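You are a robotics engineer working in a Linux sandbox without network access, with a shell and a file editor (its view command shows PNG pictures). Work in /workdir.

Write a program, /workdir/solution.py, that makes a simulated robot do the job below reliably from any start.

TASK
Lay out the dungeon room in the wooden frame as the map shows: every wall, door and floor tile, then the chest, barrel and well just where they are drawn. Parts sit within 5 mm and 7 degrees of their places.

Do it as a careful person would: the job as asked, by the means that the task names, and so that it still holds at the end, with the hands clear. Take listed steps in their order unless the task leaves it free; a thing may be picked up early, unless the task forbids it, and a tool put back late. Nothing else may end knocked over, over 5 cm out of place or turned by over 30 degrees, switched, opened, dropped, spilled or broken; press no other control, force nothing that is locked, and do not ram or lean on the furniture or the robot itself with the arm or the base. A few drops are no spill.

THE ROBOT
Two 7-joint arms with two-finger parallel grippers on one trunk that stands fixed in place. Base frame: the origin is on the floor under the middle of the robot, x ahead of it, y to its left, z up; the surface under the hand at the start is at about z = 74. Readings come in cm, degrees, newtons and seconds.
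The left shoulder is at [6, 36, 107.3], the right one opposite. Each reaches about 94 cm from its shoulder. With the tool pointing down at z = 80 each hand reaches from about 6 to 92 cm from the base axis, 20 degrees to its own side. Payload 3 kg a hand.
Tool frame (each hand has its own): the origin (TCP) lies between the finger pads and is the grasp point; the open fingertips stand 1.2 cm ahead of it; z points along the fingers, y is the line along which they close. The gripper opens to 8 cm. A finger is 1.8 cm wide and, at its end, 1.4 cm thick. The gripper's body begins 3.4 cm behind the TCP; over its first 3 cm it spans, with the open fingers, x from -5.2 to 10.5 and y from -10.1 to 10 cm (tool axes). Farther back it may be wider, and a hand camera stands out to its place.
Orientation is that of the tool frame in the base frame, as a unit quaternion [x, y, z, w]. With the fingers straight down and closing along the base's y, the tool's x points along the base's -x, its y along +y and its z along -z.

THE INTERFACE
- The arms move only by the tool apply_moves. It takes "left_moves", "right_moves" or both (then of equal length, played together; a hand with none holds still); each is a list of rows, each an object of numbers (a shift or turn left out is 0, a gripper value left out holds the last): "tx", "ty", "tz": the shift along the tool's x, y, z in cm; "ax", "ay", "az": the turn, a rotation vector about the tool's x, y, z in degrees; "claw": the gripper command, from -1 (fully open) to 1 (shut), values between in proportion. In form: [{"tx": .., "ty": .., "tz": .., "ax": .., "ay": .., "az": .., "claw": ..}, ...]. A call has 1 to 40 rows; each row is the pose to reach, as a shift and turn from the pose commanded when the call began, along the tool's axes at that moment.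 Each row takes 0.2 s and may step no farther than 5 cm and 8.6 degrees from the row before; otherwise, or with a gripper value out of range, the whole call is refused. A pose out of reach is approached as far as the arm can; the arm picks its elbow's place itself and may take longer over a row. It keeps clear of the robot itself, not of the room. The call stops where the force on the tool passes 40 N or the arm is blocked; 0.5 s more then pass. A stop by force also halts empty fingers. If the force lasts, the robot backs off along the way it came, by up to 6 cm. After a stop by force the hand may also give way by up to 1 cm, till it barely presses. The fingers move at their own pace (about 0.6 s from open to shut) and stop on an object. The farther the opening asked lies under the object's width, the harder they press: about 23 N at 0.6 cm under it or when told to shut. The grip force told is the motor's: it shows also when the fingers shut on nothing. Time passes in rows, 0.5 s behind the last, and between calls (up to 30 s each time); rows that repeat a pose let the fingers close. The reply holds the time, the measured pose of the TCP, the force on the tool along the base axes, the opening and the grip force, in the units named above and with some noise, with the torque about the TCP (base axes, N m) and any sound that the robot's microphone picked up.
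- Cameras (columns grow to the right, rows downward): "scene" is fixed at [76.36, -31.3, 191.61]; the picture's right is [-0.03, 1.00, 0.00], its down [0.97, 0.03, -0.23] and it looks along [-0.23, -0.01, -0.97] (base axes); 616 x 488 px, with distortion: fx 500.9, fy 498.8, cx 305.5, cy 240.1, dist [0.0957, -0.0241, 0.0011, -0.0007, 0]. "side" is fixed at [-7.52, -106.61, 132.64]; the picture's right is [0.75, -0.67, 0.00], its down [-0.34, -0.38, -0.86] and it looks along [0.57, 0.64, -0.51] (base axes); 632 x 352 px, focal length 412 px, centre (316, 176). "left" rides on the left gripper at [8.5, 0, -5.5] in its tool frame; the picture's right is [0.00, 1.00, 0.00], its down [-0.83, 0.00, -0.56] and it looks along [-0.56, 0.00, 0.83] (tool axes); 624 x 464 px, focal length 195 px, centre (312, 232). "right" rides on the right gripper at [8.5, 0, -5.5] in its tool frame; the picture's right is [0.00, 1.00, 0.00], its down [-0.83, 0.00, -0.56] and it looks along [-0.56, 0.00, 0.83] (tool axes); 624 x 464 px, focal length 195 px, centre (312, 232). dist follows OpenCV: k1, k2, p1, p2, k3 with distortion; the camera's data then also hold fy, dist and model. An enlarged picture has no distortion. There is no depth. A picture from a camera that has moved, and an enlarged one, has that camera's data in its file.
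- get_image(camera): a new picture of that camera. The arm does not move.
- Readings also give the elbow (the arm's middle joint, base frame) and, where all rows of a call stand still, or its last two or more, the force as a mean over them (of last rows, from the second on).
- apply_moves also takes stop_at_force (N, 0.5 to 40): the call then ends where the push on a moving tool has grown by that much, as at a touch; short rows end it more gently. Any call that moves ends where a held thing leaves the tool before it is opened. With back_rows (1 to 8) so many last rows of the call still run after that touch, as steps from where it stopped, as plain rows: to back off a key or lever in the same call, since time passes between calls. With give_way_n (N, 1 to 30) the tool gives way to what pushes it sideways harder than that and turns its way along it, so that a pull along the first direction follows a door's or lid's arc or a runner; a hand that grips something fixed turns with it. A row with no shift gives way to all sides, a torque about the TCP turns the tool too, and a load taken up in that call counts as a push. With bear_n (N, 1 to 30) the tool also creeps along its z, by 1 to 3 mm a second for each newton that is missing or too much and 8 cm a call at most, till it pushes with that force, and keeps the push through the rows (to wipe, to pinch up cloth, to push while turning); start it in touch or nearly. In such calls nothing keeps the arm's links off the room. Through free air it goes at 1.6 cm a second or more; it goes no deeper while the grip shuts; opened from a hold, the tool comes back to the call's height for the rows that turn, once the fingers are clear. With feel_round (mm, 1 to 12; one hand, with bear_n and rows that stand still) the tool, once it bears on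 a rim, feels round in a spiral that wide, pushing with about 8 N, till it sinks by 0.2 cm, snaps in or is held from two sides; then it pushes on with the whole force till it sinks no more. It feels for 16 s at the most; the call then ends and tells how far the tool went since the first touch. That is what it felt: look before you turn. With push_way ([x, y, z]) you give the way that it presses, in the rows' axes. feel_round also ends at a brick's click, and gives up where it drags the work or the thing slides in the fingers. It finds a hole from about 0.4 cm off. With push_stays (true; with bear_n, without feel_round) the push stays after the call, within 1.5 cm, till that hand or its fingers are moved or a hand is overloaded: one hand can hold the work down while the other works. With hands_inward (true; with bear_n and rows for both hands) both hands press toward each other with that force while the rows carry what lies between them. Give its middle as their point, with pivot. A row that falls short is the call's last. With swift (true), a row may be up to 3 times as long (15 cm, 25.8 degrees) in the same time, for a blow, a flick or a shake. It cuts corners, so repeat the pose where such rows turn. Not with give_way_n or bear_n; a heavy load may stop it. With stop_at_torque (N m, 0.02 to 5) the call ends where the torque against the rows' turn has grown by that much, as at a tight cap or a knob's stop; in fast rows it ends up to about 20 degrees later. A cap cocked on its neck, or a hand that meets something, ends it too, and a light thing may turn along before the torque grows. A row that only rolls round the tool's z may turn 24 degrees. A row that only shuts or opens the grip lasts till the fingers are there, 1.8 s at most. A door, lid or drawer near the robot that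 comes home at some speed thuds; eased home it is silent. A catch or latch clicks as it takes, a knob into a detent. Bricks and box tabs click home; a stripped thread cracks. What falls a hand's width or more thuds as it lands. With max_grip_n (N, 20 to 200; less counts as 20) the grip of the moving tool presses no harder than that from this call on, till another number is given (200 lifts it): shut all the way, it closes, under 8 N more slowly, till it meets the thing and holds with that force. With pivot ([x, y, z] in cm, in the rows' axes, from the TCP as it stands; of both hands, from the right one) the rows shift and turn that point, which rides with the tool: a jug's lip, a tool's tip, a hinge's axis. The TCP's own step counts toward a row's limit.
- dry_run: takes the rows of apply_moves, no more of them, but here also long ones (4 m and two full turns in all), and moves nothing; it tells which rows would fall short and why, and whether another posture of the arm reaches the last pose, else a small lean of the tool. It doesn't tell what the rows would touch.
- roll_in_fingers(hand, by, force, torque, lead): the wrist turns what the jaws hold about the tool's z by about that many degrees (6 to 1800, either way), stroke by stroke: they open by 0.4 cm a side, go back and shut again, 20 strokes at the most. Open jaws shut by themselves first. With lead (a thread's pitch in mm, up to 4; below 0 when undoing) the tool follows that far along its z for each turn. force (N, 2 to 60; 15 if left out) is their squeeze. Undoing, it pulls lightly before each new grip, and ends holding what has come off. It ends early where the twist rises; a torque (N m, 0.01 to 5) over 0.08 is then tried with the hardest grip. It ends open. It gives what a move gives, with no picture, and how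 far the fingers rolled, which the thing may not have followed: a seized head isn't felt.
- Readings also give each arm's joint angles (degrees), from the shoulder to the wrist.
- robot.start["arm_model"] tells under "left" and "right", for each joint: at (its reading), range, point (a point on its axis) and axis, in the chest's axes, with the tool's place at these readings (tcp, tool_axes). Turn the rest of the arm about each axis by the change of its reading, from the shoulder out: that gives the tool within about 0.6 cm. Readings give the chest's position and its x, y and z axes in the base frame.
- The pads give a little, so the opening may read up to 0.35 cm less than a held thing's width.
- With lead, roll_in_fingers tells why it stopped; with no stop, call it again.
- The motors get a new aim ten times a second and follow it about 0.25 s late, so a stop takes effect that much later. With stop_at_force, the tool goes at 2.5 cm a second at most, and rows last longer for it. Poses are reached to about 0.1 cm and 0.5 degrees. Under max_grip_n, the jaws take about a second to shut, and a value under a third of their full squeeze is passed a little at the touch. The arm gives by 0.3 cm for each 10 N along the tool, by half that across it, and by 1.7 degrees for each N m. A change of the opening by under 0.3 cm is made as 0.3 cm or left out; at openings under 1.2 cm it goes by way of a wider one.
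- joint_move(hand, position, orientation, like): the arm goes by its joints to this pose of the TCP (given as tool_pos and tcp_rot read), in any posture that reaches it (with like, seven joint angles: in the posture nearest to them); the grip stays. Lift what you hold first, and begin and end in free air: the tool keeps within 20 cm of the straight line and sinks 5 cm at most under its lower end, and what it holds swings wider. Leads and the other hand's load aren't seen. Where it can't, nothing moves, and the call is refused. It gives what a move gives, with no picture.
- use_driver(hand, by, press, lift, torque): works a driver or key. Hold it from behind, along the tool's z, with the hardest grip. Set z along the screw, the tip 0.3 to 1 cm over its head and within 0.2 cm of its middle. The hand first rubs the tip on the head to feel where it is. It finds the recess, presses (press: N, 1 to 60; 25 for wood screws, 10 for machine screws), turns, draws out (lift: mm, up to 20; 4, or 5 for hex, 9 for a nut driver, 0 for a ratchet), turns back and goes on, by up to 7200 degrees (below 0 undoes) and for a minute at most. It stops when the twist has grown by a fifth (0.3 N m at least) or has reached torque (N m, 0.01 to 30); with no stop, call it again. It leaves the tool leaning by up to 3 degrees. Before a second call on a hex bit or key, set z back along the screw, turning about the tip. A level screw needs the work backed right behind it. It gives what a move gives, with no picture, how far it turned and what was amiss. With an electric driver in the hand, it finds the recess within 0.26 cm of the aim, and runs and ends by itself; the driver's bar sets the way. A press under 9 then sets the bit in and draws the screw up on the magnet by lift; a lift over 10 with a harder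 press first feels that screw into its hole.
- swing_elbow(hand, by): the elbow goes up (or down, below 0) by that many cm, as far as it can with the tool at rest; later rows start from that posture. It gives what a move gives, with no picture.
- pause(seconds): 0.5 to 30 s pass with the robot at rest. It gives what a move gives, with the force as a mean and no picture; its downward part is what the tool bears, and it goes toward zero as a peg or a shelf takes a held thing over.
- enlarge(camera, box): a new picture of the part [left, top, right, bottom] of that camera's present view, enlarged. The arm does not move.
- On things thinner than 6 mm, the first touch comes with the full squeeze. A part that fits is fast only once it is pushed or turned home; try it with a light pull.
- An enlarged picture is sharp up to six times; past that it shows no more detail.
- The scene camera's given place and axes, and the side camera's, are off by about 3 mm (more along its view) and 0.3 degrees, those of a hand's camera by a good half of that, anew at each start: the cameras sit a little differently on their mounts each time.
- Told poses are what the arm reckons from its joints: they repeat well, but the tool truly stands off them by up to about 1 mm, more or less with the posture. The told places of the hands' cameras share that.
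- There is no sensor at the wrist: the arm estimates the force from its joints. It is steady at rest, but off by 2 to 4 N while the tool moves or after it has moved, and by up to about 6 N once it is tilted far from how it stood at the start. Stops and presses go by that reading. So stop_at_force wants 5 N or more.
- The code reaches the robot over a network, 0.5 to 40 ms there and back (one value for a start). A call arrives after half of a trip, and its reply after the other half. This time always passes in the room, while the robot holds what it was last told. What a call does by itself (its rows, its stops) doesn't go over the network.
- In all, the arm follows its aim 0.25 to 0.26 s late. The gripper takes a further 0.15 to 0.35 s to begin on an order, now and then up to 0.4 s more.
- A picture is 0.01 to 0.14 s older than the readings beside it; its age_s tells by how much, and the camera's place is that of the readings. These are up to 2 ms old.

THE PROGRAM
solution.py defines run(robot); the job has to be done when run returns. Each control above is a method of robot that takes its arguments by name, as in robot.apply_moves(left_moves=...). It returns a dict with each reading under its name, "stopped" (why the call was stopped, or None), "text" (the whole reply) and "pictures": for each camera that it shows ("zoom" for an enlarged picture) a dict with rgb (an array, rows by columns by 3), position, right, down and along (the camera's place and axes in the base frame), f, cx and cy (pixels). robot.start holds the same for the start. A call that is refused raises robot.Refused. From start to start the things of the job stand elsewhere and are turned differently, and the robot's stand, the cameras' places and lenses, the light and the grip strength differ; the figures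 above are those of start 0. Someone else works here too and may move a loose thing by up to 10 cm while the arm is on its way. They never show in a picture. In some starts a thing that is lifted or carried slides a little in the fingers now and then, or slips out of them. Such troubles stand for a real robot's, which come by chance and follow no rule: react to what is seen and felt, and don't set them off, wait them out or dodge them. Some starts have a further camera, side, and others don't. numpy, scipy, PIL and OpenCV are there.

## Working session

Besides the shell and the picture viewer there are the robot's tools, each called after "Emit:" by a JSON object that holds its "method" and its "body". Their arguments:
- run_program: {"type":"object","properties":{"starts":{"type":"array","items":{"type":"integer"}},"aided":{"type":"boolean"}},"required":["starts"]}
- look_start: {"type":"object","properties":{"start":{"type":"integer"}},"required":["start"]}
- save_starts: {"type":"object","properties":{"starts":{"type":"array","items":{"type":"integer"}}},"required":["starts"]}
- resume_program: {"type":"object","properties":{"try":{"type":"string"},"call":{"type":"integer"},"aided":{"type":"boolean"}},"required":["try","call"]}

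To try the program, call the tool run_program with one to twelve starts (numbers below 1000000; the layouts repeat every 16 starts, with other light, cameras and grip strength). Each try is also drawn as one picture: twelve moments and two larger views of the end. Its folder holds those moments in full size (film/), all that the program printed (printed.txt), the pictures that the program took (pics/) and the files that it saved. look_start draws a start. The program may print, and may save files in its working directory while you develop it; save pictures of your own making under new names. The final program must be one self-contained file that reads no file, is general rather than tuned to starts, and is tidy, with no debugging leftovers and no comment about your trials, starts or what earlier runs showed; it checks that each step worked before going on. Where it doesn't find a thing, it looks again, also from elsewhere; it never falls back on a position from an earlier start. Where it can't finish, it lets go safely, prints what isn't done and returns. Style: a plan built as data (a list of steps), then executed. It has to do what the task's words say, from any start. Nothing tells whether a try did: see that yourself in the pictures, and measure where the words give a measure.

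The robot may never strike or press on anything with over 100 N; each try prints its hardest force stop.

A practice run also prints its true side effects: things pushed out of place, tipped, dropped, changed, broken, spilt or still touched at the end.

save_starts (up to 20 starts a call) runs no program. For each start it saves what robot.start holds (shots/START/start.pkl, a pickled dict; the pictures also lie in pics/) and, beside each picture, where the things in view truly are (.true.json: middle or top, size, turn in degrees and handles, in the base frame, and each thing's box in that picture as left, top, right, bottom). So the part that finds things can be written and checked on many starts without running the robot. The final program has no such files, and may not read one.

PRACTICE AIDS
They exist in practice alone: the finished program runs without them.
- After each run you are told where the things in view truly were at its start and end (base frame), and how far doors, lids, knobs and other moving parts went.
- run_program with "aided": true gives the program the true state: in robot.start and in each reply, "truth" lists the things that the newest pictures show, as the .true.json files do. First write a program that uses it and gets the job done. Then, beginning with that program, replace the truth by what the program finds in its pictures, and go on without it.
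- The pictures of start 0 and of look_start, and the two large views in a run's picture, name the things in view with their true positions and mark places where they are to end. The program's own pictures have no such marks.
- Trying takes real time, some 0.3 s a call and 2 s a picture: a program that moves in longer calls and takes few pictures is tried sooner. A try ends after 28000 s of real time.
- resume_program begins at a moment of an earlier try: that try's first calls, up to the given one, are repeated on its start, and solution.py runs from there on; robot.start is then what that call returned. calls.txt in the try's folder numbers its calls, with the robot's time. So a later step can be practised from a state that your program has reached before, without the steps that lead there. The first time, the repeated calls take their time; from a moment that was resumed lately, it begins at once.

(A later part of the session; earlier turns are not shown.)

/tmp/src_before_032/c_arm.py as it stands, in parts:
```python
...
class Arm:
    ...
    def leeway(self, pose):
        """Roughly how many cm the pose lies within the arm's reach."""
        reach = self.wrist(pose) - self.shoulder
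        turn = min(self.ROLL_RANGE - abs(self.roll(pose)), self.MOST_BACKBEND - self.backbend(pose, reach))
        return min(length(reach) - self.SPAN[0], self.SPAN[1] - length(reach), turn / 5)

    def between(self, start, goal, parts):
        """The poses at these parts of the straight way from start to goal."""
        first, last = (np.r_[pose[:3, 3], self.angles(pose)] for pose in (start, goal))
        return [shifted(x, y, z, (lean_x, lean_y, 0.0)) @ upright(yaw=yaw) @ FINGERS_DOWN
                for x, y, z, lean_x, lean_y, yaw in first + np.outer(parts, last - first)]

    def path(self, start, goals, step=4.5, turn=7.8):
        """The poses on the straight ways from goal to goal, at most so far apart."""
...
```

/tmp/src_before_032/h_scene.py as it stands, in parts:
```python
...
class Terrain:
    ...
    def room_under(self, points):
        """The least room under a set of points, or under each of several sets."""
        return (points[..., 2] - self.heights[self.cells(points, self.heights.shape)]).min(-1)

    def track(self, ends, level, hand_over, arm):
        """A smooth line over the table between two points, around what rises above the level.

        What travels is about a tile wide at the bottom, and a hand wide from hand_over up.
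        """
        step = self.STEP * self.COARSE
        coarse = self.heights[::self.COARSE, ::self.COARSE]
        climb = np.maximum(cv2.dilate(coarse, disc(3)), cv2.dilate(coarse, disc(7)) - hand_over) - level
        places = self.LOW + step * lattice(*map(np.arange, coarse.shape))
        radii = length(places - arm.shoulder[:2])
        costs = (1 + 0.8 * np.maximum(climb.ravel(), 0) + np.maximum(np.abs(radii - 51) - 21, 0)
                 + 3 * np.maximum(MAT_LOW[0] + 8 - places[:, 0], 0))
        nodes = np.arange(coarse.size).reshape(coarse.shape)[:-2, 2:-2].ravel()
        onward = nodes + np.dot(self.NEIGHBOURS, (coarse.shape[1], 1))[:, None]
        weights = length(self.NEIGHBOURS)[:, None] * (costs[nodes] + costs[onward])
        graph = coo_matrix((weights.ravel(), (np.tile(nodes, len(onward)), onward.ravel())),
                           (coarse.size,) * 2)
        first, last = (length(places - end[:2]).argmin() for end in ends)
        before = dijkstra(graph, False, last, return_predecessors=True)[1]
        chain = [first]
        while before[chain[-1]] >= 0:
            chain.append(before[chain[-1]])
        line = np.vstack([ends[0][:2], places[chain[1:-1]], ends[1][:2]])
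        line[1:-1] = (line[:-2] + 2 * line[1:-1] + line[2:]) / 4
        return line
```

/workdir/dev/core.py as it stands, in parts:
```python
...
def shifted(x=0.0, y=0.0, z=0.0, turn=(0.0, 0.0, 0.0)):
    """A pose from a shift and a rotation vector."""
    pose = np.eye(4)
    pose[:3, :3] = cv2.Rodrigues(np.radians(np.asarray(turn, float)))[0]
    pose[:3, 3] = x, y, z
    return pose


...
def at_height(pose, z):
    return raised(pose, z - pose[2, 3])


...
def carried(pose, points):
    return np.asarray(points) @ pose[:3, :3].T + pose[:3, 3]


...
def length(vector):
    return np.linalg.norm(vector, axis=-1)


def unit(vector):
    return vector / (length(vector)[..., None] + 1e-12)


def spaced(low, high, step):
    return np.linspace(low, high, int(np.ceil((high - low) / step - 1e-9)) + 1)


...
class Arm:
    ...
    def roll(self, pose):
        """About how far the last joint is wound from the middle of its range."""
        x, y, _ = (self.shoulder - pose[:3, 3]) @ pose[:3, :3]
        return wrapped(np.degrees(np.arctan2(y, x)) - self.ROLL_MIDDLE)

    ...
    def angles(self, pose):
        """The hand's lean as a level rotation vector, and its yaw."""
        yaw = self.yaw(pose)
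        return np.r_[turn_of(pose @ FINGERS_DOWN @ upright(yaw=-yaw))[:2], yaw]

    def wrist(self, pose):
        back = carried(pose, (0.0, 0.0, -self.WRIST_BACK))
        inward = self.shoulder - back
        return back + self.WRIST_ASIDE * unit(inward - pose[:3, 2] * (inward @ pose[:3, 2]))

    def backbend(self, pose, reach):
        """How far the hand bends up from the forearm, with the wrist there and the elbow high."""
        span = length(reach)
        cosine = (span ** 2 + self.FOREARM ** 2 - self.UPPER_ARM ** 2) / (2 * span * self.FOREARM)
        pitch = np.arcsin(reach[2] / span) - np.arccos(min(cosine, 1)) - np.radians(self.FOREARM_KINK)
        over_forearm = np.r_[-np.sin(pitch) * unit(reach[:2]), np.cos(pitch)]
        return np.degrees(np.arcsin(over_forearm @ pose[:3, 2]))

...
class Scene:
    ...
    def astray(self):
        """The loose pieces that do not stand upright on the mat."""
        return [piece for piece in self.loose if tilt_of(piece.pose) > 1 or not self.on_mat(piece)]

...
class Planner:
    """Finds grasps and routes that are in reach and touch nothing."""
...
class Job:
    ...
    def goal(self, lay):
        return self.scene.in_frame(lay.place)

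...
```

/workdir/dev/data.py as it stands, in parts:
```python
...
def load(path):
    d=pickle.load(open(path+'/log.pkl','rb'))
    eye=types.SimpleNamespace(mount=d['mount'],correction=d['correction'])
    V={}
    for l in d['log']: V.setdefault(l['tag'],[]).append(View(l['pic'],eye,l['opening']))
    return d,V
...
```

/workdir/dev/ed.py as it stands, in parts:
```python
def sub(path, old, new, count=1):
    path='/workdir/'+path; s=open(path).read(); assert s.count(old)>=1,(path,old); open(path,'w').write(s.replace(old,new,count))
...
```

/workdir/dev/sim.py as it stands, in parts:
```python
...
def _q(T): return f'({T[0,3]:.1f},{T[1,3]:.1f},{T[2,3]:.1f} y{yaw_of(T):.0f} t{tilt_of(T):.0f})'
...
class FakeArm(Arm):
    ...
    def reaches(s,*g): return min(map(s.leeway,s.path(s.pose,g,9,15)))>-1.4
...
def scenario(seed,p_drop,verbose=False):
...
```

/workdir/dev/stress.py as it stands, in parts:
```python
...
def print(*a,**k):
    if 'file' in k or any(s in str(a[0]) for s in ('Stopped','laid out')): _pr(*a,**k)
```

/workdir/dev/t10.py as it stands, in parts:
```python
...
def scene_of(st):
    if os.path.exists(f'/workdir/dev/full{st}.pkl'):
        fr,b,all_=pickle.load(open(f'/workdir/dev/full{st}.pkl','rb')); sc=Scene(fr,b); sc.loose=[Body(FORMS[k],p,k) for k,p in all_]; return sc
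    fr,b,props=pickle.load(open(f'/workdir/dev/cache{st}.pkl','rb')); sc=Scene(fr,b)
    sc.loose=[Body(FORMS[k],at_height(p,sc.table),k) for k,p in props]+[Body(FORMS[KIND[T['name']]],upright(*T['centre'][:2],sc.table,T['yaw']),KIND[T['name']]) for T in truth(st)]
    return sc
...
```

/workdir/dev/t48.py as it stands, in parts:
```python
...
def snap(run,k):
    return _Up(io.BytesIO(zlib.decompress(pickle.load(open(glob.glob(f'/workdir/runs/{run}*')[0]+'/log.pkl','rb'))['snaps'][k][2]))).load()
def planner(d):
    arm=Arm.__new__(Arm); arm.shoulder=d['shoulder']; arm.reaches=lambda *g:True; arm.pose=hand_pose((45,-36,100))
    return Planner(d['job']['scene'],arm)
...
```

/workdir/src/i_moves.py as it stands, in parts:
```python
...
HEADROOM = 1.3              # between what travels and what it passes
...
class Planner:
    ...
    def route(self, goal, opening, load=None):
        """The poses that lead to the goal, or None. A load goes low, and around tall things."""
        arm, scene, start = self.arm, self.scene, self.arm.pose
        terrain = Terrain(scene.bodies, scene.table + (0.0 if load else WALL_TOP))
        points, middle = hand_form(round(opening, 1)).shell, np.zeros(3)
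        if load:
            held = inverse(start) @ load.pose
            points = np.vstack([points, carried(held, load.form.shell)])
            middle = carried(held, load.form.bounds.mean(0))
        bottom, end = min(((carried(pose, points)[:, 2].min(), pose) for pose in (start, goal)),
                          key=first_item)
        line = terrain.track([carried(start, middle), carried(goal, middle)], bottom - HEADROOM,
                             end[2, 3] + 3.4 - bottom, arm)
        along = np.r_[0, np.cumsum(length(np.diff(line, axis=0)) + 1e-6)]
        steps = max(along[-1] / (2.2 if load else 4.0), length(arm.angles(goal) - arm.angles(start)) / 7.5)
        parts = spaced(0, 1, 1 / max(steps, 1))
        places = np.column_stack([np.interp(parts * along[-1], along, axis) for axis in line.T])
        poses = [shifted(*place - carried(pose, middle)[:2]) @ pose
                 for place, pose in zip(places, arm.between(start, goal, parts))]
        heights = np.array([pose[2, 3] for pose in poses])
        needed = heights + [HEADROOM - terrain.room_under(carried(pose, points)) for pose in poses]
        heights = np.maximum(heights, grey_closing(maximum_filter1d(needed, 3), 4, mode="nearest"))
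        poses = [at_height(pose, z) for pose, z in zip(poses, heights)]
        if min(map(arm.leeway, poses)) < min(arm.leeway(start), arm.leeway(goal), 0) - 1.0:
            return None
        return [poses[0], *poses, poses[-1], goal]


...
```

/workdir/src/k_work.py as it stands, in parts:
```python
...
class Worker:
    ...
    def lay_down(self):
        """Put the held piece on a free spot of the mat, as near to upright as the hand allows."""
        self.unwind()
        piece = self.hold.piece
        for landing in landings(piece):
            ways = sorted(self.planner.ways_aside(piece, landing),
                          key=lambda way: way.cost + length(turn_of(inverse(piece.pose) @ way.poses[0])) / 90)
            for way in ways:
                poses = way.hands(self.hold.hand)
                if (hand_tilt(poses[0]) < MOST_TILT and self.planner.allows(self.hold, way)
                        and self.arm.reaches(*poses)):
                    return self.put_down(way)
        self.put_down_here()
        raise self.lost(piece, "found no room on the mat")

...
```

```bash
cd /workdir && tail -38 /tmp/sim/0.txt | head -12; echo; grep -B2 "no free way" /tmp/sim/4.txt /tmp/sim/9.txt | head -40; cat > dev/t52.py <<'E'
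from sim import *
_r=Planner.route
def route(pl,goal,opening,load=None):
    r=_r(pl,goal,opening,load)
    if r is None and route.n<2:
        route.n+=1; arm=pl.arm; old=arm.leeway
        def lw(p):
            v=old(p); reach=arm.wrist(p)-arm.shoulder
            if v<0: print('   ',p[:3,3].round(1),arm.angles(p).round(),'span %.1f roll %.0f bb %.0f -> %.1f'%(length(reach),arm.roll(p),arm.backbend(p,reach),v))
            return v
        print('route',arm.pose[:3,3].round(),arm.angles(arm.pose).round(),round(old(arm.pose),1),'->',goal[:3,3].round(),arm.angles(goal).round(),round(old(goal),1),load and load.kind)
        arm.leeway=lw; _r(pl,goal,opening,load); del arm.leeway
    return r
Planner.route=route
for s in eval(sys.argv[1]): route.n=0; scenario(s,.3)
E
python dev/t52.py "[0,4,9]"
```

```text
  DROPPED flagstone (59.0,-61.5,74.0 y-97 t0)
TROUBLE the flagstone at (-2.5, 2.5): the flagstone slipped
 MOVE flagstone (59.0,-61.5,74.0 y-97 t0) hand [-0. -0. -7.] -> (58.7,-34.5,74.9 y-90 t0) [-0. -0. -0.] 
 MOVE flagstone (62.6,-14.5,74.0 y10 t0) hand [  0.   0. 100.] -> (58.7,-41.8,74.9 y-0 t0) [ 0. -0. 90.] 
  DROPPED flagstone (57.0,-41.3,77.4 y45 t90)
TROUBLE the flagstone at (-2.5, -2.5): the flagstone slipped
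 MOVE wall (42.9,-40.4,74.0 y-84 t0) hand [ -0.  -0. -84.] -> (29.7,-58.9,74.0 y-90 t0) [ -0.   0. -90.] ASIDE
 MOVE flagstone (57.0,-41.3,77.4 y45 t90) hand [  42.  -43. -135.] -> (30.9,0.8,74.0 y0 t0) [  0.  30. 180.] ASIDE
TROUBLE picking up what fell: there is no free way for the hand
TROUBLE recovering: there is no free way for the hand
TROUBLE recovering: there is no free way for the hand
TROUBLE recovering: there is no free way for the hand

/tmp/sim/4.txt- MOVE corner (74.9,-51.9,74.1 y-167 t0) hand [ 0. -0. 13.] -> (68.7,-44.6,75.0 y180 t0) [-0. -0. -0.] 
/tmp/sim/4.txt- MOVE door corner (44.1,-72.8,74.1 y0 t0) hand [ 0. -0. 90.] -> (68.8,-29.5,75.0 y-90 t0) [-0. -0. -0.] 
/tmp/sim/4.txt:TROUBLE the door corner at (7.6, 7.6): there is no free way for the hand
/tmp/sim/4.txt- MOVE door corner (40.4,-69.3,74.1 y0 t0) hand [ 0. -0. 90.] -> (68.8,-29.5,75.0 y-90 t0) [-0. -0. -0.] 
/tmp/sim/4.txt:TROUBLE the door corner at (7.6, 7.6): there is no free way for the hand
--
/tmp/sim/9.txt- MOVE flagstone (51.4,-68.6,76.6 y-150 t90) hand [  30.  -52. -150.] -> (46.6,-69.9,74.1 y60 t0) [ 26. -15.  60.] ASIDE
/tmp/sim/9.txt- MOVE flagstone (33.8,-13.8,74.1 y53 t0) hand [ -0.  -0. -37.] -> (63.7,-34.5,75.0 y90 t0) [ 0. -0.  0.] 
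/tmp/sim/9.txt:TROUBLE the flagstone at (2.5, 2.5): there is no free way for the hand
/tmp/sim/9.txt- MOVE flagstone (33.8,-13.8,74.1 y53 t0) hand [ -0.  -0. -37.] -> (63.7,-34.5,75.0 y90 t0) [ 0. -0.  0.] 
/tmp/sim/9.txt:TROUBLE the flagstone at (2.5, 2.5): there is no free way for the hand
/tmp/sim/9.txt- MOVE flagstone (33.8,-13.8,74.1 y53 t0) hand [ 0. -0. 53.] -> (63.7,-34.5,75.0 y90 t0) [ 0.  0. 90.] 
/tmp/sim/9.txt:TROUBLE the flagstone at (2.5, 2.5): there is no free way for the hand
/tmp/sim/9.txt- MOVE flagstone (33.8,-13.8,74.1 y53 t0) hand [ 0. -0. 53.] -> (63.7,-34.5,75.0 y90 t0) [ 0.  0. 90.] 
/tmp/sim/9.txt:TROUBLE the flagstone at (2.5, 2.5): there is no free way for the hand
/tmp/sim/9.txt- MOVE flagstone (33.8,-13.8,74.1 y53 t0) hand [  0.   0. 143.] -> (63.7,-34.5,75.0 y90 t0) [ -0.   0. 180.] 
/tmp/sim/9.txt:TROUBLE the flagstone at (2.5, 2.5): there is no free way for the hand
/tmp/sim/9.txt- MOVE flagstone (33.8,-13.8,74.1 y53 t0) hand [  0.   0. 143.] -> (63.7,-34.5,75.0 y90 t0) [ -0.   0. 180.] 
/tmp/sim/9.txt:TROUBLE the flagstone at (2.5, 2.5): there is no free way for the hand
route [ 56. -43.  78.] [  42.  -43. -135.] 0.9 -> [32.  1. 78.] [  0.  30. 180.] 12.8 flagstone
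    [ 40.5 -36.8  84.3] [ 30. -21. -42.] span 21.9 roll -55 bb 8 -> -0.1
    [ 39.5 -36.   84. ] [ 29. -20. -35.] span 21.1 roll -50 bb 8 -> -0.9
    [ 38.5 -35.2  83.8] [ 28. -18. -28.] span 20.3 roll -45 bb 8 -> -1.7
    [ 37.6 -34.2  83.6] [ 27. -16. -21.] span 19.6 roll -41 bb 8 -> -2.4
    [ 36.8 -33.3  83.3] [ 26. -15. -13.] span 19.0 roll -36 bb 8 -> -3.0
    [ 36.  -32.2  83. ] [ 25. -13.  -6.] span 18.6 roll -32 bb 9 -> -3.4
    [ 35.4 -31.1  82.7] [ 24. -11.   1.] span 18.3 roll -29 bb 9 -> -3.7
    [ 34.8 -29.9  82. ] [ 23. -10.   8.] span 18.4 roll -25 bb 10 -> -3.6
    [ 34.5 -28.6  78.7] [22. -8. 15.] span 19.9 roll -19 bb 18 -> -2.1
    [ 34.3 -27.3  78.6] [21. -6. 22.] span 20.2 roll -16 bb 17 -> -1.8
    [ 34.1 -26.   78.6] [20. -5. 30.] span 20.5 roll -13 bb 15 -> -1.5
    [ 33.7 -24.8  78.6] [19. -3. 37.] span 20.7 roll -10 bb 13 -> -1.3
    [ 33.2 -23.6  78.6] [18. -1. 44.] span 21.0 roll -7 bb 11 -> -1.0
    [ 32.7 -22.4  78.8] [17.  0. 51.] span 21.2 roll -4 bb 9 -> -0.8
    [ 32.1 -21.2  78.8] [16.  2. 58.] span 21.5 roll 0 bb 7 -> -0.5
    [ 31.6 -20.   78.8] [15.  4. 65.] span 21.9 roll 4 bb 5 -> -0.1
route [ 56. -43.  78.] [  42.  -43. -135.] 0.9 -> [32.  1. 78.] [-15.  26. 210.] 8.8 flagstone
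    [ 40.6 -36.8  83.9] [ 26. -23. -35.] span 21.4 roll -49 bb 13 -> -0.6
    [ 39.7 -36.1  83.8] [ 24. -21. -27.] span 20.6 roll -45 bb 14 -> -1.4
    [ 38.8 -35.3  83.5] [ 23. -20. -20.] span 19.9 roll -40 bb 14 -> -2.1
    [ 37.9 -34.5  83.1] [ 22. -18. -13.] span 19.3 roll -36 bb 15 -> -2.7
    [ 37.1 -33.6  82.7] [ 21. -17.  -6.] span 18.8 roll -31 bb 16 -> -3.2
    [ 36.4 -32.7  81.9] [ 20. -15.   1.] span 18.6 roll -27 bb 17 -> -3.4
    [ 35.7 -31.7  80.7] [ 18. -14.   9.] span 18.6 roll -23 bb 20 -> -3.4
    [ 35.2 -30.6  78.4] [ 17. -13.  16.] span 19.6 roll -18 bb 25 -> -2.4
    [ 34.7 -29.5  78.3] [ 16. -11.  23.] span 19.5 roll -16 bb 25 -> -2.5
    [ 34.4 -28.3  78.2] [ 15. -10.  30.] span 19.7 roll -13 bb 23 -> -2.3
    [ 34.2 -27.1  78.2] [14. -8. 37.] span 20.0 roll -11 bb 21 -> -2.0
    [ 34.  -25.9  78.2] [12. -7. 45.] span 20.3 roll -8 bb 19 -> -1.7
    [ 33.7 -24.8  78.2] [11. -5. 52.] span 20.6 roll -5 bb 16 -> -1.4
    [ 33.2 -23.6  78.2] [10. -4. 59.] span 20.9 roll -2 bb 13 -> -1.1
    [ 32.8 -22.5  78.3] [ 9. -3. 66.] span 21.3 roll 2 bb 10 -> -0.7
    [ 32.3 -21.4  78.3] [ 8. -1. 73.] span 21.7 roll 6 bb 7 -> -0.3
0 start80 STUCK recovering failed too often moves 7 drops 2 most tries (2, 'the flagstone at (-2.5, 2.5)') 21s {'there is no free way for the hand': 30}
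route [ 42. -73.  79.] [ 0. -0. 90.] 9.2 -> [ 70. -25.  82.] [-0. -0. -0.] 12.6 door corner
    [ 30.7 -51.3  80.5] [ 0. -0. 65.] span 21.1 roll 52 bb -5 -> -0.9
    [ 30.6 -49.1  80.5] [ 0. -0. 63.] span 20.0 roll 46 bb -4 -> -2.0
    [ 31.3 -47.   80.5] [ 0. -0. 61.] span 19.7 roll 39 bb -4 -> -2.3
    [ 32.3 -45.   80.5] [ 0. -0. 58.] span 19.9 roll 32 bb -4 -> -2.1
    [ 33.3 -42.9  80.5] [ 0. -0. 56.] span 20.3 roll 26 bb -4 -> -1.7
    [ 34.3 -40.9  80.5] [ 0. -0. 54.] span 20.8 roll 19 bb -5 -> -1.2
    [ 35.3 -38.9  80.5] [ 0. -0. 52.] span 21.5 roll 12 bb -5 -> -0.5
route [ 38. -70.  79.] [ 0. -0. 90.] 8.3 -> [ 70. -25.  82.] [-0. -0. -0.] 12.6 door corner
    [ 30.4 -51.2  80.5] [ 0. -0. 69.] span 20.9 roll 56 bb -5 -> -1.1
    [ 30.7 -49.   80.5] [ 0. -0. 66.] span 20.0 roll 49 bb -4 -> -2.0
    [ 31.3 -46.9  80.5] [ 0. -0. 64.] span 19.7 roll 42 bb -4 -> -2.3
    [ 32.3 -44.9  80.5] [ 0. -0. 62.] span 19.9 roll 35 bb -4 -> -2.1
    [ 33.3 -42.8  80.5] [ 0. -0. 59.] span 20.3 roll 28 bb -4 -> -1.7
    [ 34.3 -40.8  80.5] [ 0. -0. 57.] span 20.8 roll 21 bb -5 -> -1.2
    [ 35.3 -38.8  80.5] [ 0. -0. 54.] span 21.5 roll 15 bb -5 -> -0.5
4 start84 ok moves 28 drops 4 most tries (3, 'the door corner at (7.6, 7.6)') 21s {'there is no free way for the hand': 2}
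route [ 46. -72.  83.] [ 26. -15.  60.] 12.1 -> [ 34. -14.  83.] [ -0.  -0. -37.] 5.0 None
    [ 37.5 -39.7  83.5] [11. -7.  6.] span 21.8 roll -23 bb -7 -> -0.2
    [ 36.8 -36.1  83.4] [10. -6. -1.] span 20.6 roll -37 bb -5 -> -1.4
    [ 36.  -32.4  83.3] [ 8. -5. -7.] span 20.0 roll -52 bb -4 -> -2.0
    [ 35.7 -28.6  83.2] [  6.  -4. -13.] span 20.5 roll -67 bb -5 -> -1.5
    [ 34.7 -25.   83.1] [  5.  -3. -19.] span 20.8 roll -82 bb -6 -> -1.2
route [ 46. -72.  83.] [ 26. -15.  60.] 12.1 -> [ 34. -14.  83.] [ -0.  -0. -37.] 5.0 None
    [ 37.5 -39.7  83.5] [11. -7.  6.] span 21.8 roll -23 bb -7 -> -0.2
    [ 36.8 -36.1  83.4] [10. -6. -1.] span 20.6 roll -37 bb -5 -> -1.4
    [ 36.  -32.4  83.3] [ 8. -5. -7.] span 20.0 roll -52 bb -4 -> -2.0
    [ 35.7 -28.6  83.2] [  6.  -4. -13.] span 20.5 roll -67 bb -5 -> -1.5
    [ 34.7 -25.   83.1] [  5.  -3. -19.] span 20.8 roll -82 bb -6 -> -1.2
9 start89 ok moves 37 drops 6 most tries (8, 'the flagstone at (2.5, 2.5)') 29s {'there is no free way for the hand': 6}
```

```bash
cd /workdir && cat > /tmp/e2.py <<'E'
import sys; sys.path.insert(0,'/workdir/dev')
from ed import *
sub('src/c_arm.py','''    def between(self, start, goal, parts):''','''    def within_reach(self, pose, leeway):
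        """The pose, shifted toward the shoulder or away from it as far as it takes to have that leeway."""
        outward = unit((pose[:3, 3] - self.shoulder) * (1, 1, 0))
        poses = (shifted(*far * outward) @ pose for far in sorted(spaced(-14, 14, 0.5), key=abs))
        return next((other for other in poses if self.leeway(other) >= leeway), pose)

    def between(self, start, goal, parts):''')
sub('src/i_moves.py','''        heights = np.array([pose[2, 3] for pose in poses])
        needed = heights + [HEADROOM - terrain.room_under(carried(pose, points)) for pose in poses]
        heights = np.maximum(heights, grey_closing(maximum_filter1d(needed, 3), 4, mode="nearest"))
        poses = [at_height(pose, z) for pose, z in zip(poses, heights)]
        if min(map(arm.leeway, poses)) < min(arm.leeway(start), arm.leeway(goal), 0) - 1.0:
            return None
        return [poses[0], *poses, poses[-1], goal]
''','''        leeway = min(arm.leeway(start), arm.leeway(goal), 0)
        for _ in range(3):
            poses[1:-1] = [arm.within_reach(pose, leeway) for pose in poses[1:-1]]
            heights = np.array([pose[2, 3] for pose in poses])
            needed = heights + [HEADROOM - terrain.room_under(carried(pose, points)) for pose in poses]
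            heights = np.maximum(heights, grey_closing(maximum_filter1d(needed, 3), 4, mode="nearest"))
            poses = [at_height(pose, z) for pose, z in zip(poses, heights)]
            if min(map(arm.leeway, poses)) > leeway - 1.0:
                return [poses[0], *poses, poses[-1], goal]
        return None
''')
sub('src/h_scene.py','''np.maximum(np.abs(radii - 51) - 21, 0)
''','''2 * np.maximum(np.abs(radii - 52) - 20, 0)
''')
sub('src/k_work.py','''                        and self.arm.reaches(*poses)):''','''                        and self.planner.route(poses[0], self.arm.opening, piece) and self.arm.reaches(*poses)):''')
E
python /tmp/e2.py; (timeout 560 python dev/sim.py "range(0,40,2)" 0.3 > /tmp/a.txt 2>&1 & sleep 3; timeout 560 python dev/sim.py "range(1,40,2)" 0.3 > /tmp/b.txt 2>&1; wait); cat /tmp/a.txt /tmp/b.txt
```

```text
0 start80 ok moves 33 drops 6 most tries (3, 'the chest at (2.6, 2.6)') 36s {}
2 start98 ok moves 45 drops 11 most tries (4, 'picking up what fell') 78s {'the barrel was dragged, as it could not be taken where it lay': 1}
4 start84 ok moves 25 drops 3 most tries (2, 'the wall at (-2.5, 7.6)') 24s {}
6 start86 ok moves 29 drops 5 most tries (2, 'the well at (-2.6, -2.6)') 33s {}
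8 start88 ok moves 36 drops 8 most tries (3, 'the door at (-7.6, 2.5)') 61s {'the well was dragged, as it could not be taken where it lay': 1}
10 start90 ok moves 24 drops 3 most tries (2, 'the well at (-2.6, -2.6)') 17s {}
12 start92 ok moves 35 drops 9 most tries (3, 'the door corner at (7.6, 7.6)') 36s {}
14 start94 ok moves 26 drops 3 most tries (2, 'the well at (-2.6, -2.6)') 37s {}
16 start80 ok moves 31 drops 6 most tries (3, 'the barrel at (-2.6, 2.6)') 62s {}
18 start98 ok moves 37 drops 9 most tries (3, 'the barrel at (-2.6, 2.6)') 61s {}
20 start84 ok moves 37 drops 10 most tries (2, 'the wall at (7.6, 2.5)') 74s {}
1 start81 ok moves 27 drops 4 most tries (3, 'picking up what fell') 15s {}
3 start99 ok moves 33 drops 6 most tries (4, 'the barrel at (-2.6, 2.6)') 35s {'the barrel was dragged, as it could not be taken where it lay': 1}
5 start85 ok moves 31 drops 8 most tries (3, 'the corner at (7.6, -7.6)') 24s {}
7 start87 ok moves 37 drops 9 most tries (4, 'picking up what fell') 33s {}
9 start89 ok moves 31 drops 6 most tries (3, 'the wall at (-2.5, -7.6)') 31s {}
11 start91 ok moves 32 drops 7 most tries (3, 'the wall at (-2.5, -7.6)') 49s {}
13 start93 ok moves 28 drops 3 most tries (2, 'the well at (-2.6, -2.6)') 36s {}
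15 start95 ok moves 25 drops 2 most tries (3, 'the chest at (2.6, 2.6)') 48s {'the barrel was dragged, as it could not be taken where it lay': 1}
17 start81 ok moves 29 drops 5 most tries (4, 'picking up what fell') 35s {}
19 start99 ok moves 21 drops 1 most tries (2, 'the door corner at (7.6, 7.6)') 13s {}
21 start85 ok moves 36 drops 8 most tries (3, 'the door at (2.5, -7.6)') 84s {}
23 start87 ok moves 33 drops 6 most tries (3, 'the well at (-2.6, -2.6)') 61s {}
25 start89 ok moves 39 drops 11 most tries (4, 'picking up what fell') 56s {}
```

```bash
cd /workdir && (timeout 2100 python dev/sim.py "range(100,400,2)" 0.4 > /tmp/a.txt 2>&1 & sleep 3; timeout 2100 python dev/sim.py "range(101,400,2)" 0.4 > /tmp/b.txt 2>&1; wait); cat /tmp/a.txt /tmp/b.txt | wc -l
```

```text
Still running in the background as job /tmp/bash_jobs.1000/d3e058195fa8 (pid 9935).
```

```bash
cd /workdir && cat /tmp/a.txt /tmp/b.txt | wc -l; cat /tmp/a.txt /tmp/b.txt | grep -v "{}$" | sed 's/, as it could not be taken where it lay//g'; cat /tmp/a.txt /tmp/b.txt | grep -v " ok "
```

```text
38
102 start86 STUCK picking up what fell failed too often moves 0 drops 0 most tries (17, 'picking up what fell') 319s {'the wall cannot be taken where it lies': 16}
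106 start90 ok moves 35 drops 8 most tries (3, 'the well at (-2.6, -2.6)') 58s {'the well was dragged': 1}
118 start86 STUCK picking up what fell failed too often moves 0 drops 0 most tries (17, 'picking up what fell') 232s {'the wall cannot be taken where it lies': 16}
120 start88 ok moves 35 drops 9 most tries (3, 'the corner at (-7.6, 7.6)') 54s {'the well was dragged': 1}
122 start90 ok moves 39 drops 12 most tries (5, 'picking up what fell') 86s {'the well was dragged': 1, 'the chest was dragged': 1}
111 start95 ok moves 48 drops 14 most tries (5, 'the flagstone at (-2.5, -2.5)') 101s {'the barrel was dragged': 1}
127 start95 ok moves 43 drops 14 most tries (9, 'picking up what fell') 72s {'the barrel was dragged': 1}
143 start95 ok moves 37 drops 10 most tries (4, 'the flagstone at (-2.5, -2.5)') 69s {'the barrel was dragged': 1}
102 start86 STUCK picking up what fell failed too often moves 0 drops 0 most tries (17, 'picking up what fell') 319s {'the wall cannot be taken where it lies': 16}
108 start92 STUCK picking up what fell failed too often moves 18 drops 3 most tries (17, 'picking up what fell') 33s {}
118 start86 STUCK picking up what fell failed too often moves 0 drops 0 most tries (17, 'picking up what fell') 232s {'the wall cannot be taken where it lies': 16}
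```

```bash
cd /workdir && tail -40 /tmp/sim/108.txt | head -20; echo; grep -B12 -A14 "DROPPED" /tmp/sim/127.txt | grep -v "slipped" | sed -n 1,5p; awk '/picking up/{c++} {print}' /tmp/sim/127.txt | grep -n "ASIDE\|DROPPED" | cut -c1-150; cat > /tmp/t.py <<'E'
import sys; sys.path.insert(0,'/workdir/dev')
from sim import *
from sim import _q
for k in range(1,7):
    d=snap('028_start86',k); sc=d['job']['scene']; print(k,len(sc.loose),[(p.kind,_q(p.pose)) for p in sc.astray()],len(sc.laid))
E
python /tmp/t.py; head -12 runs/028_start86/log.txt | cut -c1-400
```

```text
 MOVE flagstone (52.1,-11.8,74.1 y43 t0) hand [  0.   0. 133.] -> (63.8,-34.4,75.0 y-0 t0) [ 0. -0. 90.] 
 MOVE grate (69.1,-61.4,74.1 y10 t0) hand [ -0.  -0. -80.] -> (63.8,-39.5,75.0 y-0 t0) [ -0.   0. -90.] 
  DROPPED grate (60.4,-40.4,75.9 y27 t180)
TROUBLE the grate at (2.5, -2.5): the grate slipped
 MOVE grate (60.4,-40.4,75.9 y27 t180) hand [ 27.  14. 117.] -> (39.1,-35.7,76.6 y0 t90) [-60.   0.  90.] ASIDE
TROUBLE picking up what fell: the grate is let go on its edge or side
 MOVE wall (35.2,-49.6,74.1 y-76 t0) hand [ -0.  -0. -76.] -> (40.4,-45.9,74.1 y-90 t0) [ -0.   0. -90.] ASIDE
 MOVE wall (40.4,-45.9,74.1 y-90 t0) hand [ -0.   0. -90.] -> (36.1,-49.4,74.1 y-90 t0) [ -0.   0. -90.] ASIDE
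 MOVE wall (36.1,-49.4,74.1 y-90 t0) hand [ -0.   0. -90.] -> (40.4,-45.9,74.1 y-90 t0) [ -0.   0. -90.] ASIDE
 MOVE wall (40.4,-45.9,74.1 y-90 t0) hand [ -0.   0. -90.] -> (36.1,-49.4,74.1 y-90 t0) [ -0.   0. -90.] ASIDE
 MOVE wall (36.1,-49.4,74.1 y-90 t0) hand [ -0.   0. -90.] -> (40.4,-45.9,74.1 y-90 t0) [ -0.   0. -90.] ASIDE
  DROPPED wall (32.4,-52.8,76.6 y124 t129)
TROUBLE picking up what fell: the wall slipped
 MOVE wall (32.4,-52.8,76.6 y124 t129) hand [-34.  50.  34.] -> (36.9,-47.3,75.4 y150 t30) [ 32. -19.  60.] ASIDE
TROUBLE picking up what fell: the wall is let go on its edge or side
 MOVE wall (37.4,-46.5,74.1 y150 t0) hand [ -0.  -0. -30.] -> (35.1,-51.5,74.1 y-150 t0) [ 0. -0. 30.] ASIDE
  DROPPED wall (39.9,-47.5,76.6 y-35 t90)
TROUBLE picking up what fell: the wall slipped
 MOVE wall (39.9,-47.5,76.6 y-35 t90) hand [ 17.  25. 145.] -> (34.4,-51.1,74.1 y-120 t0) [-52.  30.  60.] ASIDE
 MOVE wall (34.4,-51.1,74.1 y-120 t0) hand [ 0. -0. 60.] -> (39.7,-48.2,74.1 y-120 t0) [ 0. -0. 60.] ASIDE

 MOVE flagstone (45.1,-24.1,74.0 y-7 t0) hand [-0. -0. -7.] -> (63.7,-34.5,74.9 y-0 t0) [-0. -0. -0.] 
 MOVE grate (62.2,-53.6,74.0 y55 t0) hand [-12.   9.  55.] -> (63.7,-39.6,74.9 y90 t0) [-15.   0.  90.] 
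  DROPPED grate (62.2,-51.2,76.6 y-162 t90)
 MOVE grate (62.2,-51.2,76.6 y-162 t90) hand [-57. -18. 108.] -> (37.8,-45.1,74.0 y0 t0) [-30.  -0. -90.] ASIDE
  DROPPED grate (40.8,-42.8,76.6 y142 t90)
3:  DROPPED grate (62.2,-51.2,76.6 y-162 t90)
5: MOVE grate (62.2,-51.2,76.6 y-162 t90) hand [-57. -18. 108.] -> (37.8,-45.1,74.0 y0 t0) [-30.  -0. -90.] ASIDE
6:  DROPPED grate (40.8,-42.8,76.6 y142 t90)
8: MOVE grate (40.8,-42.8,76.6 y142 t90) hand [-47.  37.  52.] -> (34.1,-53.5,74.0 y0 t0) [-30.  -0. -90.] ASIDE
11: MOVE door corner (68.6,-62.3,74.0 y-151 t0) hand [ 0. -0. 29.] -> (44.4,-68.2,74.0 y-150 t0) [ 0. -0. 30.] ASIDE
12:  DROPPED door corner (61.6,-65.3,77.4 y2 t119)
14: MOVE corner (64.9,-81.9,74.0 y-87 t0) hand [ 0. -0.  3.] -> (51.0,-85.9,74.0 y-90 t0) [-0. -0. -0.] ASIDE
15:  DROPPED corner (49.4,-88.8,76.6 y80 t90)
17: MOVE corner (49.4,-88.8,76.6 y80 t90) hand [ -37.    6. -100.] -> (49.7,-83.6,74.0 y60 t0) [  45.  -26. -120.] ASIDE
18: MOVE door (59.9,-74.8,74.0 y-58 t0) hand [  0.   0. 122.] -> (44.4,-68.2,74.0 y-60 t0) [  0.   0. 120.] ASIDE
19:  DROPPED door (46.4,-69.6,76.5 y-148 t129)
21: MOVE door corner (61.6,-65.3,77.4 y2 t119) hand [ 50. -15. 124.] -> (33.9,-52.7,75.3 y-120 t30) [-52.  30.  60.] ASIDE
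23: MOVE door (46.4,-69.6,76.5 y-148 t129) hand [-20. -12. -58.] -> (42.5,-66.9,75.8 y-150 t45) [ 52.  30. -60.] ASIDE
26:  DROPPED flagstone (65.1,-54.8,76.6 y93 t90)
28: MOVE corner (57.4,-61.1,74.0 y-155 t0) hand [ 0. -0. 25.] -> (58.1,-68.6,74.0 y-150 t0) [ 0. -0. 30.] ASIDE
29: MOVE wall (72.2,-53.3,74.0 y-45 t0) hand [ -0.  -0. -45.] -> (70.0,-64.5,74.0 y-30 t0) [ -0.  -0. -30.] ASIDE
30:  DROPPED wall (70.2,-59.7,74.0 y-2 t0)
32: MOVE wall (70.2,-59.7,74.0 y-2 t0) hand [-0. -0. -2.] -> (38.7,-40.6,74.0 y-60 t0) [ -0.  -0. -60.] ASIDE
33:  DROPPED wall (45.0,-48.0,74.0 y-1 t0)
35: MOVE flagstone (65.1,-54.8,76.6 y93 t90) hand [ 60.   3. -87.] -> (69.2,-58.9,74.0 y60 t0) [ -26.   15. -120.] ASIDE
36:  DROPPED flagstone (69.6,-60.1,74.0 y-168 t0)
42:  DROPPED wall (75.7,-33.0,74.0 y-2 t0)
46:  DROPPED wall (62.5,-18.1,76.6 y28 t90)
48: MOVE wall (62.5,-18.1,76.6 y28 t90) hand [-27. -14. -62.] -> (53.2,-11.9,74.0 y30 t0) [ 52.  30. -60.] ASIDE
52:  DROPPED wall (54.0,-43.1,77.5 y-164 t90)
54: MOVE wall (54.0,-43.1,77.5 y-164 t90) hand [-15.  50.  16.] -> (37.9,-40.6,74.0 y-90 t0) [38. -0. 90.] ASIDE
61:  DROPPED corner (63.2,-66.1,76.6 y125 t90)
63: MOVE corner (63.2,-66.1,76.6 y125 t90) hand [-25. -17. -55.] -> (59.9,-70.2,74.0 y-120 t0) [-52.  30.  60.] ASIDE
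68:  DROPPED corner (43.2,-21.3,74.0 y152 t0)
72: MOVE barrel (81.4,-66.6,74.0 y-0 t0) hand [ 1. -7. 10.] -> (70.0,-64.5,74.0 y0 t0) [ 1. -7. 10.] ASIDE
1 18 [] 0
2 19 [('wall', '(88.6,-7.8,77.1 y-54 t93)')] 0
3 18 [] 0
4 19 [] 0
5 18 [] 1
6 17 [] 2
[26 p7] STEP #0 finding the pieces j [-24. -15.  37.] off [0.06 0.05 0.02]
[82 p22] recognise 61s 19 wall(60.3,-5.1,-83) door(29.2,-58.1,-49) door corner(66.3,-71.8,18) wall(51.8,-10.3,-57) corner(62.0,-15.7,-48) corner(50.2,-82.0,64) wall(62.3,-60.2,93) corner(83.5,-74.1,112) flagstone(40.0,-21.1,-1) grate(39.6,-65.0,2) door(70.0,-1.9,-15) wall(39.2,-33.3,145) flagstone(49.1,-62.2,38) wall(71.5,-57.6,-139) None(90.3,-6.2,122) flagstone(71.9,-15.3,75) chest(48.8,-0.8,110
[82 p22] recognise 41s 19 wall(60.3,-5.1,-83) door(29.2,-58.1,-49) door corner(66.3,-71.8,18) wall(51.8,-10.3,-57) corner(62.0,-15.7,-48) corner(50.2,-82.0,64) wall(62.3,-60.2,93) corner(83.5,-74.1,112) flagstone(40.0,-21.1,-1) grate(39.6,-65.0,2) door(70.0,-1.9,-15) wall(39.2,-33.3,145) flagstone(49.1,-62.2,38) wall(71.5,-57.6,-139) None(90.3,-6.2,122) flagstone(71.9,-15.3,75) chest(48.8,-0.8,110
[82 p22] recognise 22s 19 wall(60.3,-5.1,-83) door(29.2,-58.1,-49) door corner(66.3,-71.8,18) wall(51.8,-10.3,-57) corner(62.0,-15.7,-48) corner(50.2,-82.0,64) wall(62.3,-60.2,93) corner(83.5,-74.1,112) flagstone(40.0,-21.1,-1) grate(39.6,-65.0,2) door(70.0,-1.9,-15) wall(39.2,-33.3,145) flagstone(49.1,-62.2,38) wall(71.5,-57.6,-139) None(90.3,-6.2,122) flagstone(71.9,-15.3,75) chest(48.8,-0.8,110
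[82 p22] STEP #1 recovering j [-37.  29.  -1.] off [-0.07 -0.02 -0.  ]
[138 p34]   through []
[138 p34]  REVISE 5s at [90.3 -6.2 74.1] [23, 27, 31] ['wall(0.0,0.0,0.0 y0 t0)->(88.6,-7.8,77.1 y-54 t93)'] lost []
[138 p34] STEP #2 picking up what fell j [ 43.  41. -28.] off [-0.02 -0.01  0.  ]
[138 p34]   DRAG wall 7 None
[138 p34] TROUBLE the wall cannot be taken where it lies [89.96 -6.87 76.15]
[138 p34] STEP #3 recovering j [ 43.  41. -28.] off [-0.02 -0.01  0.  ]
[179 p46]   through []
```

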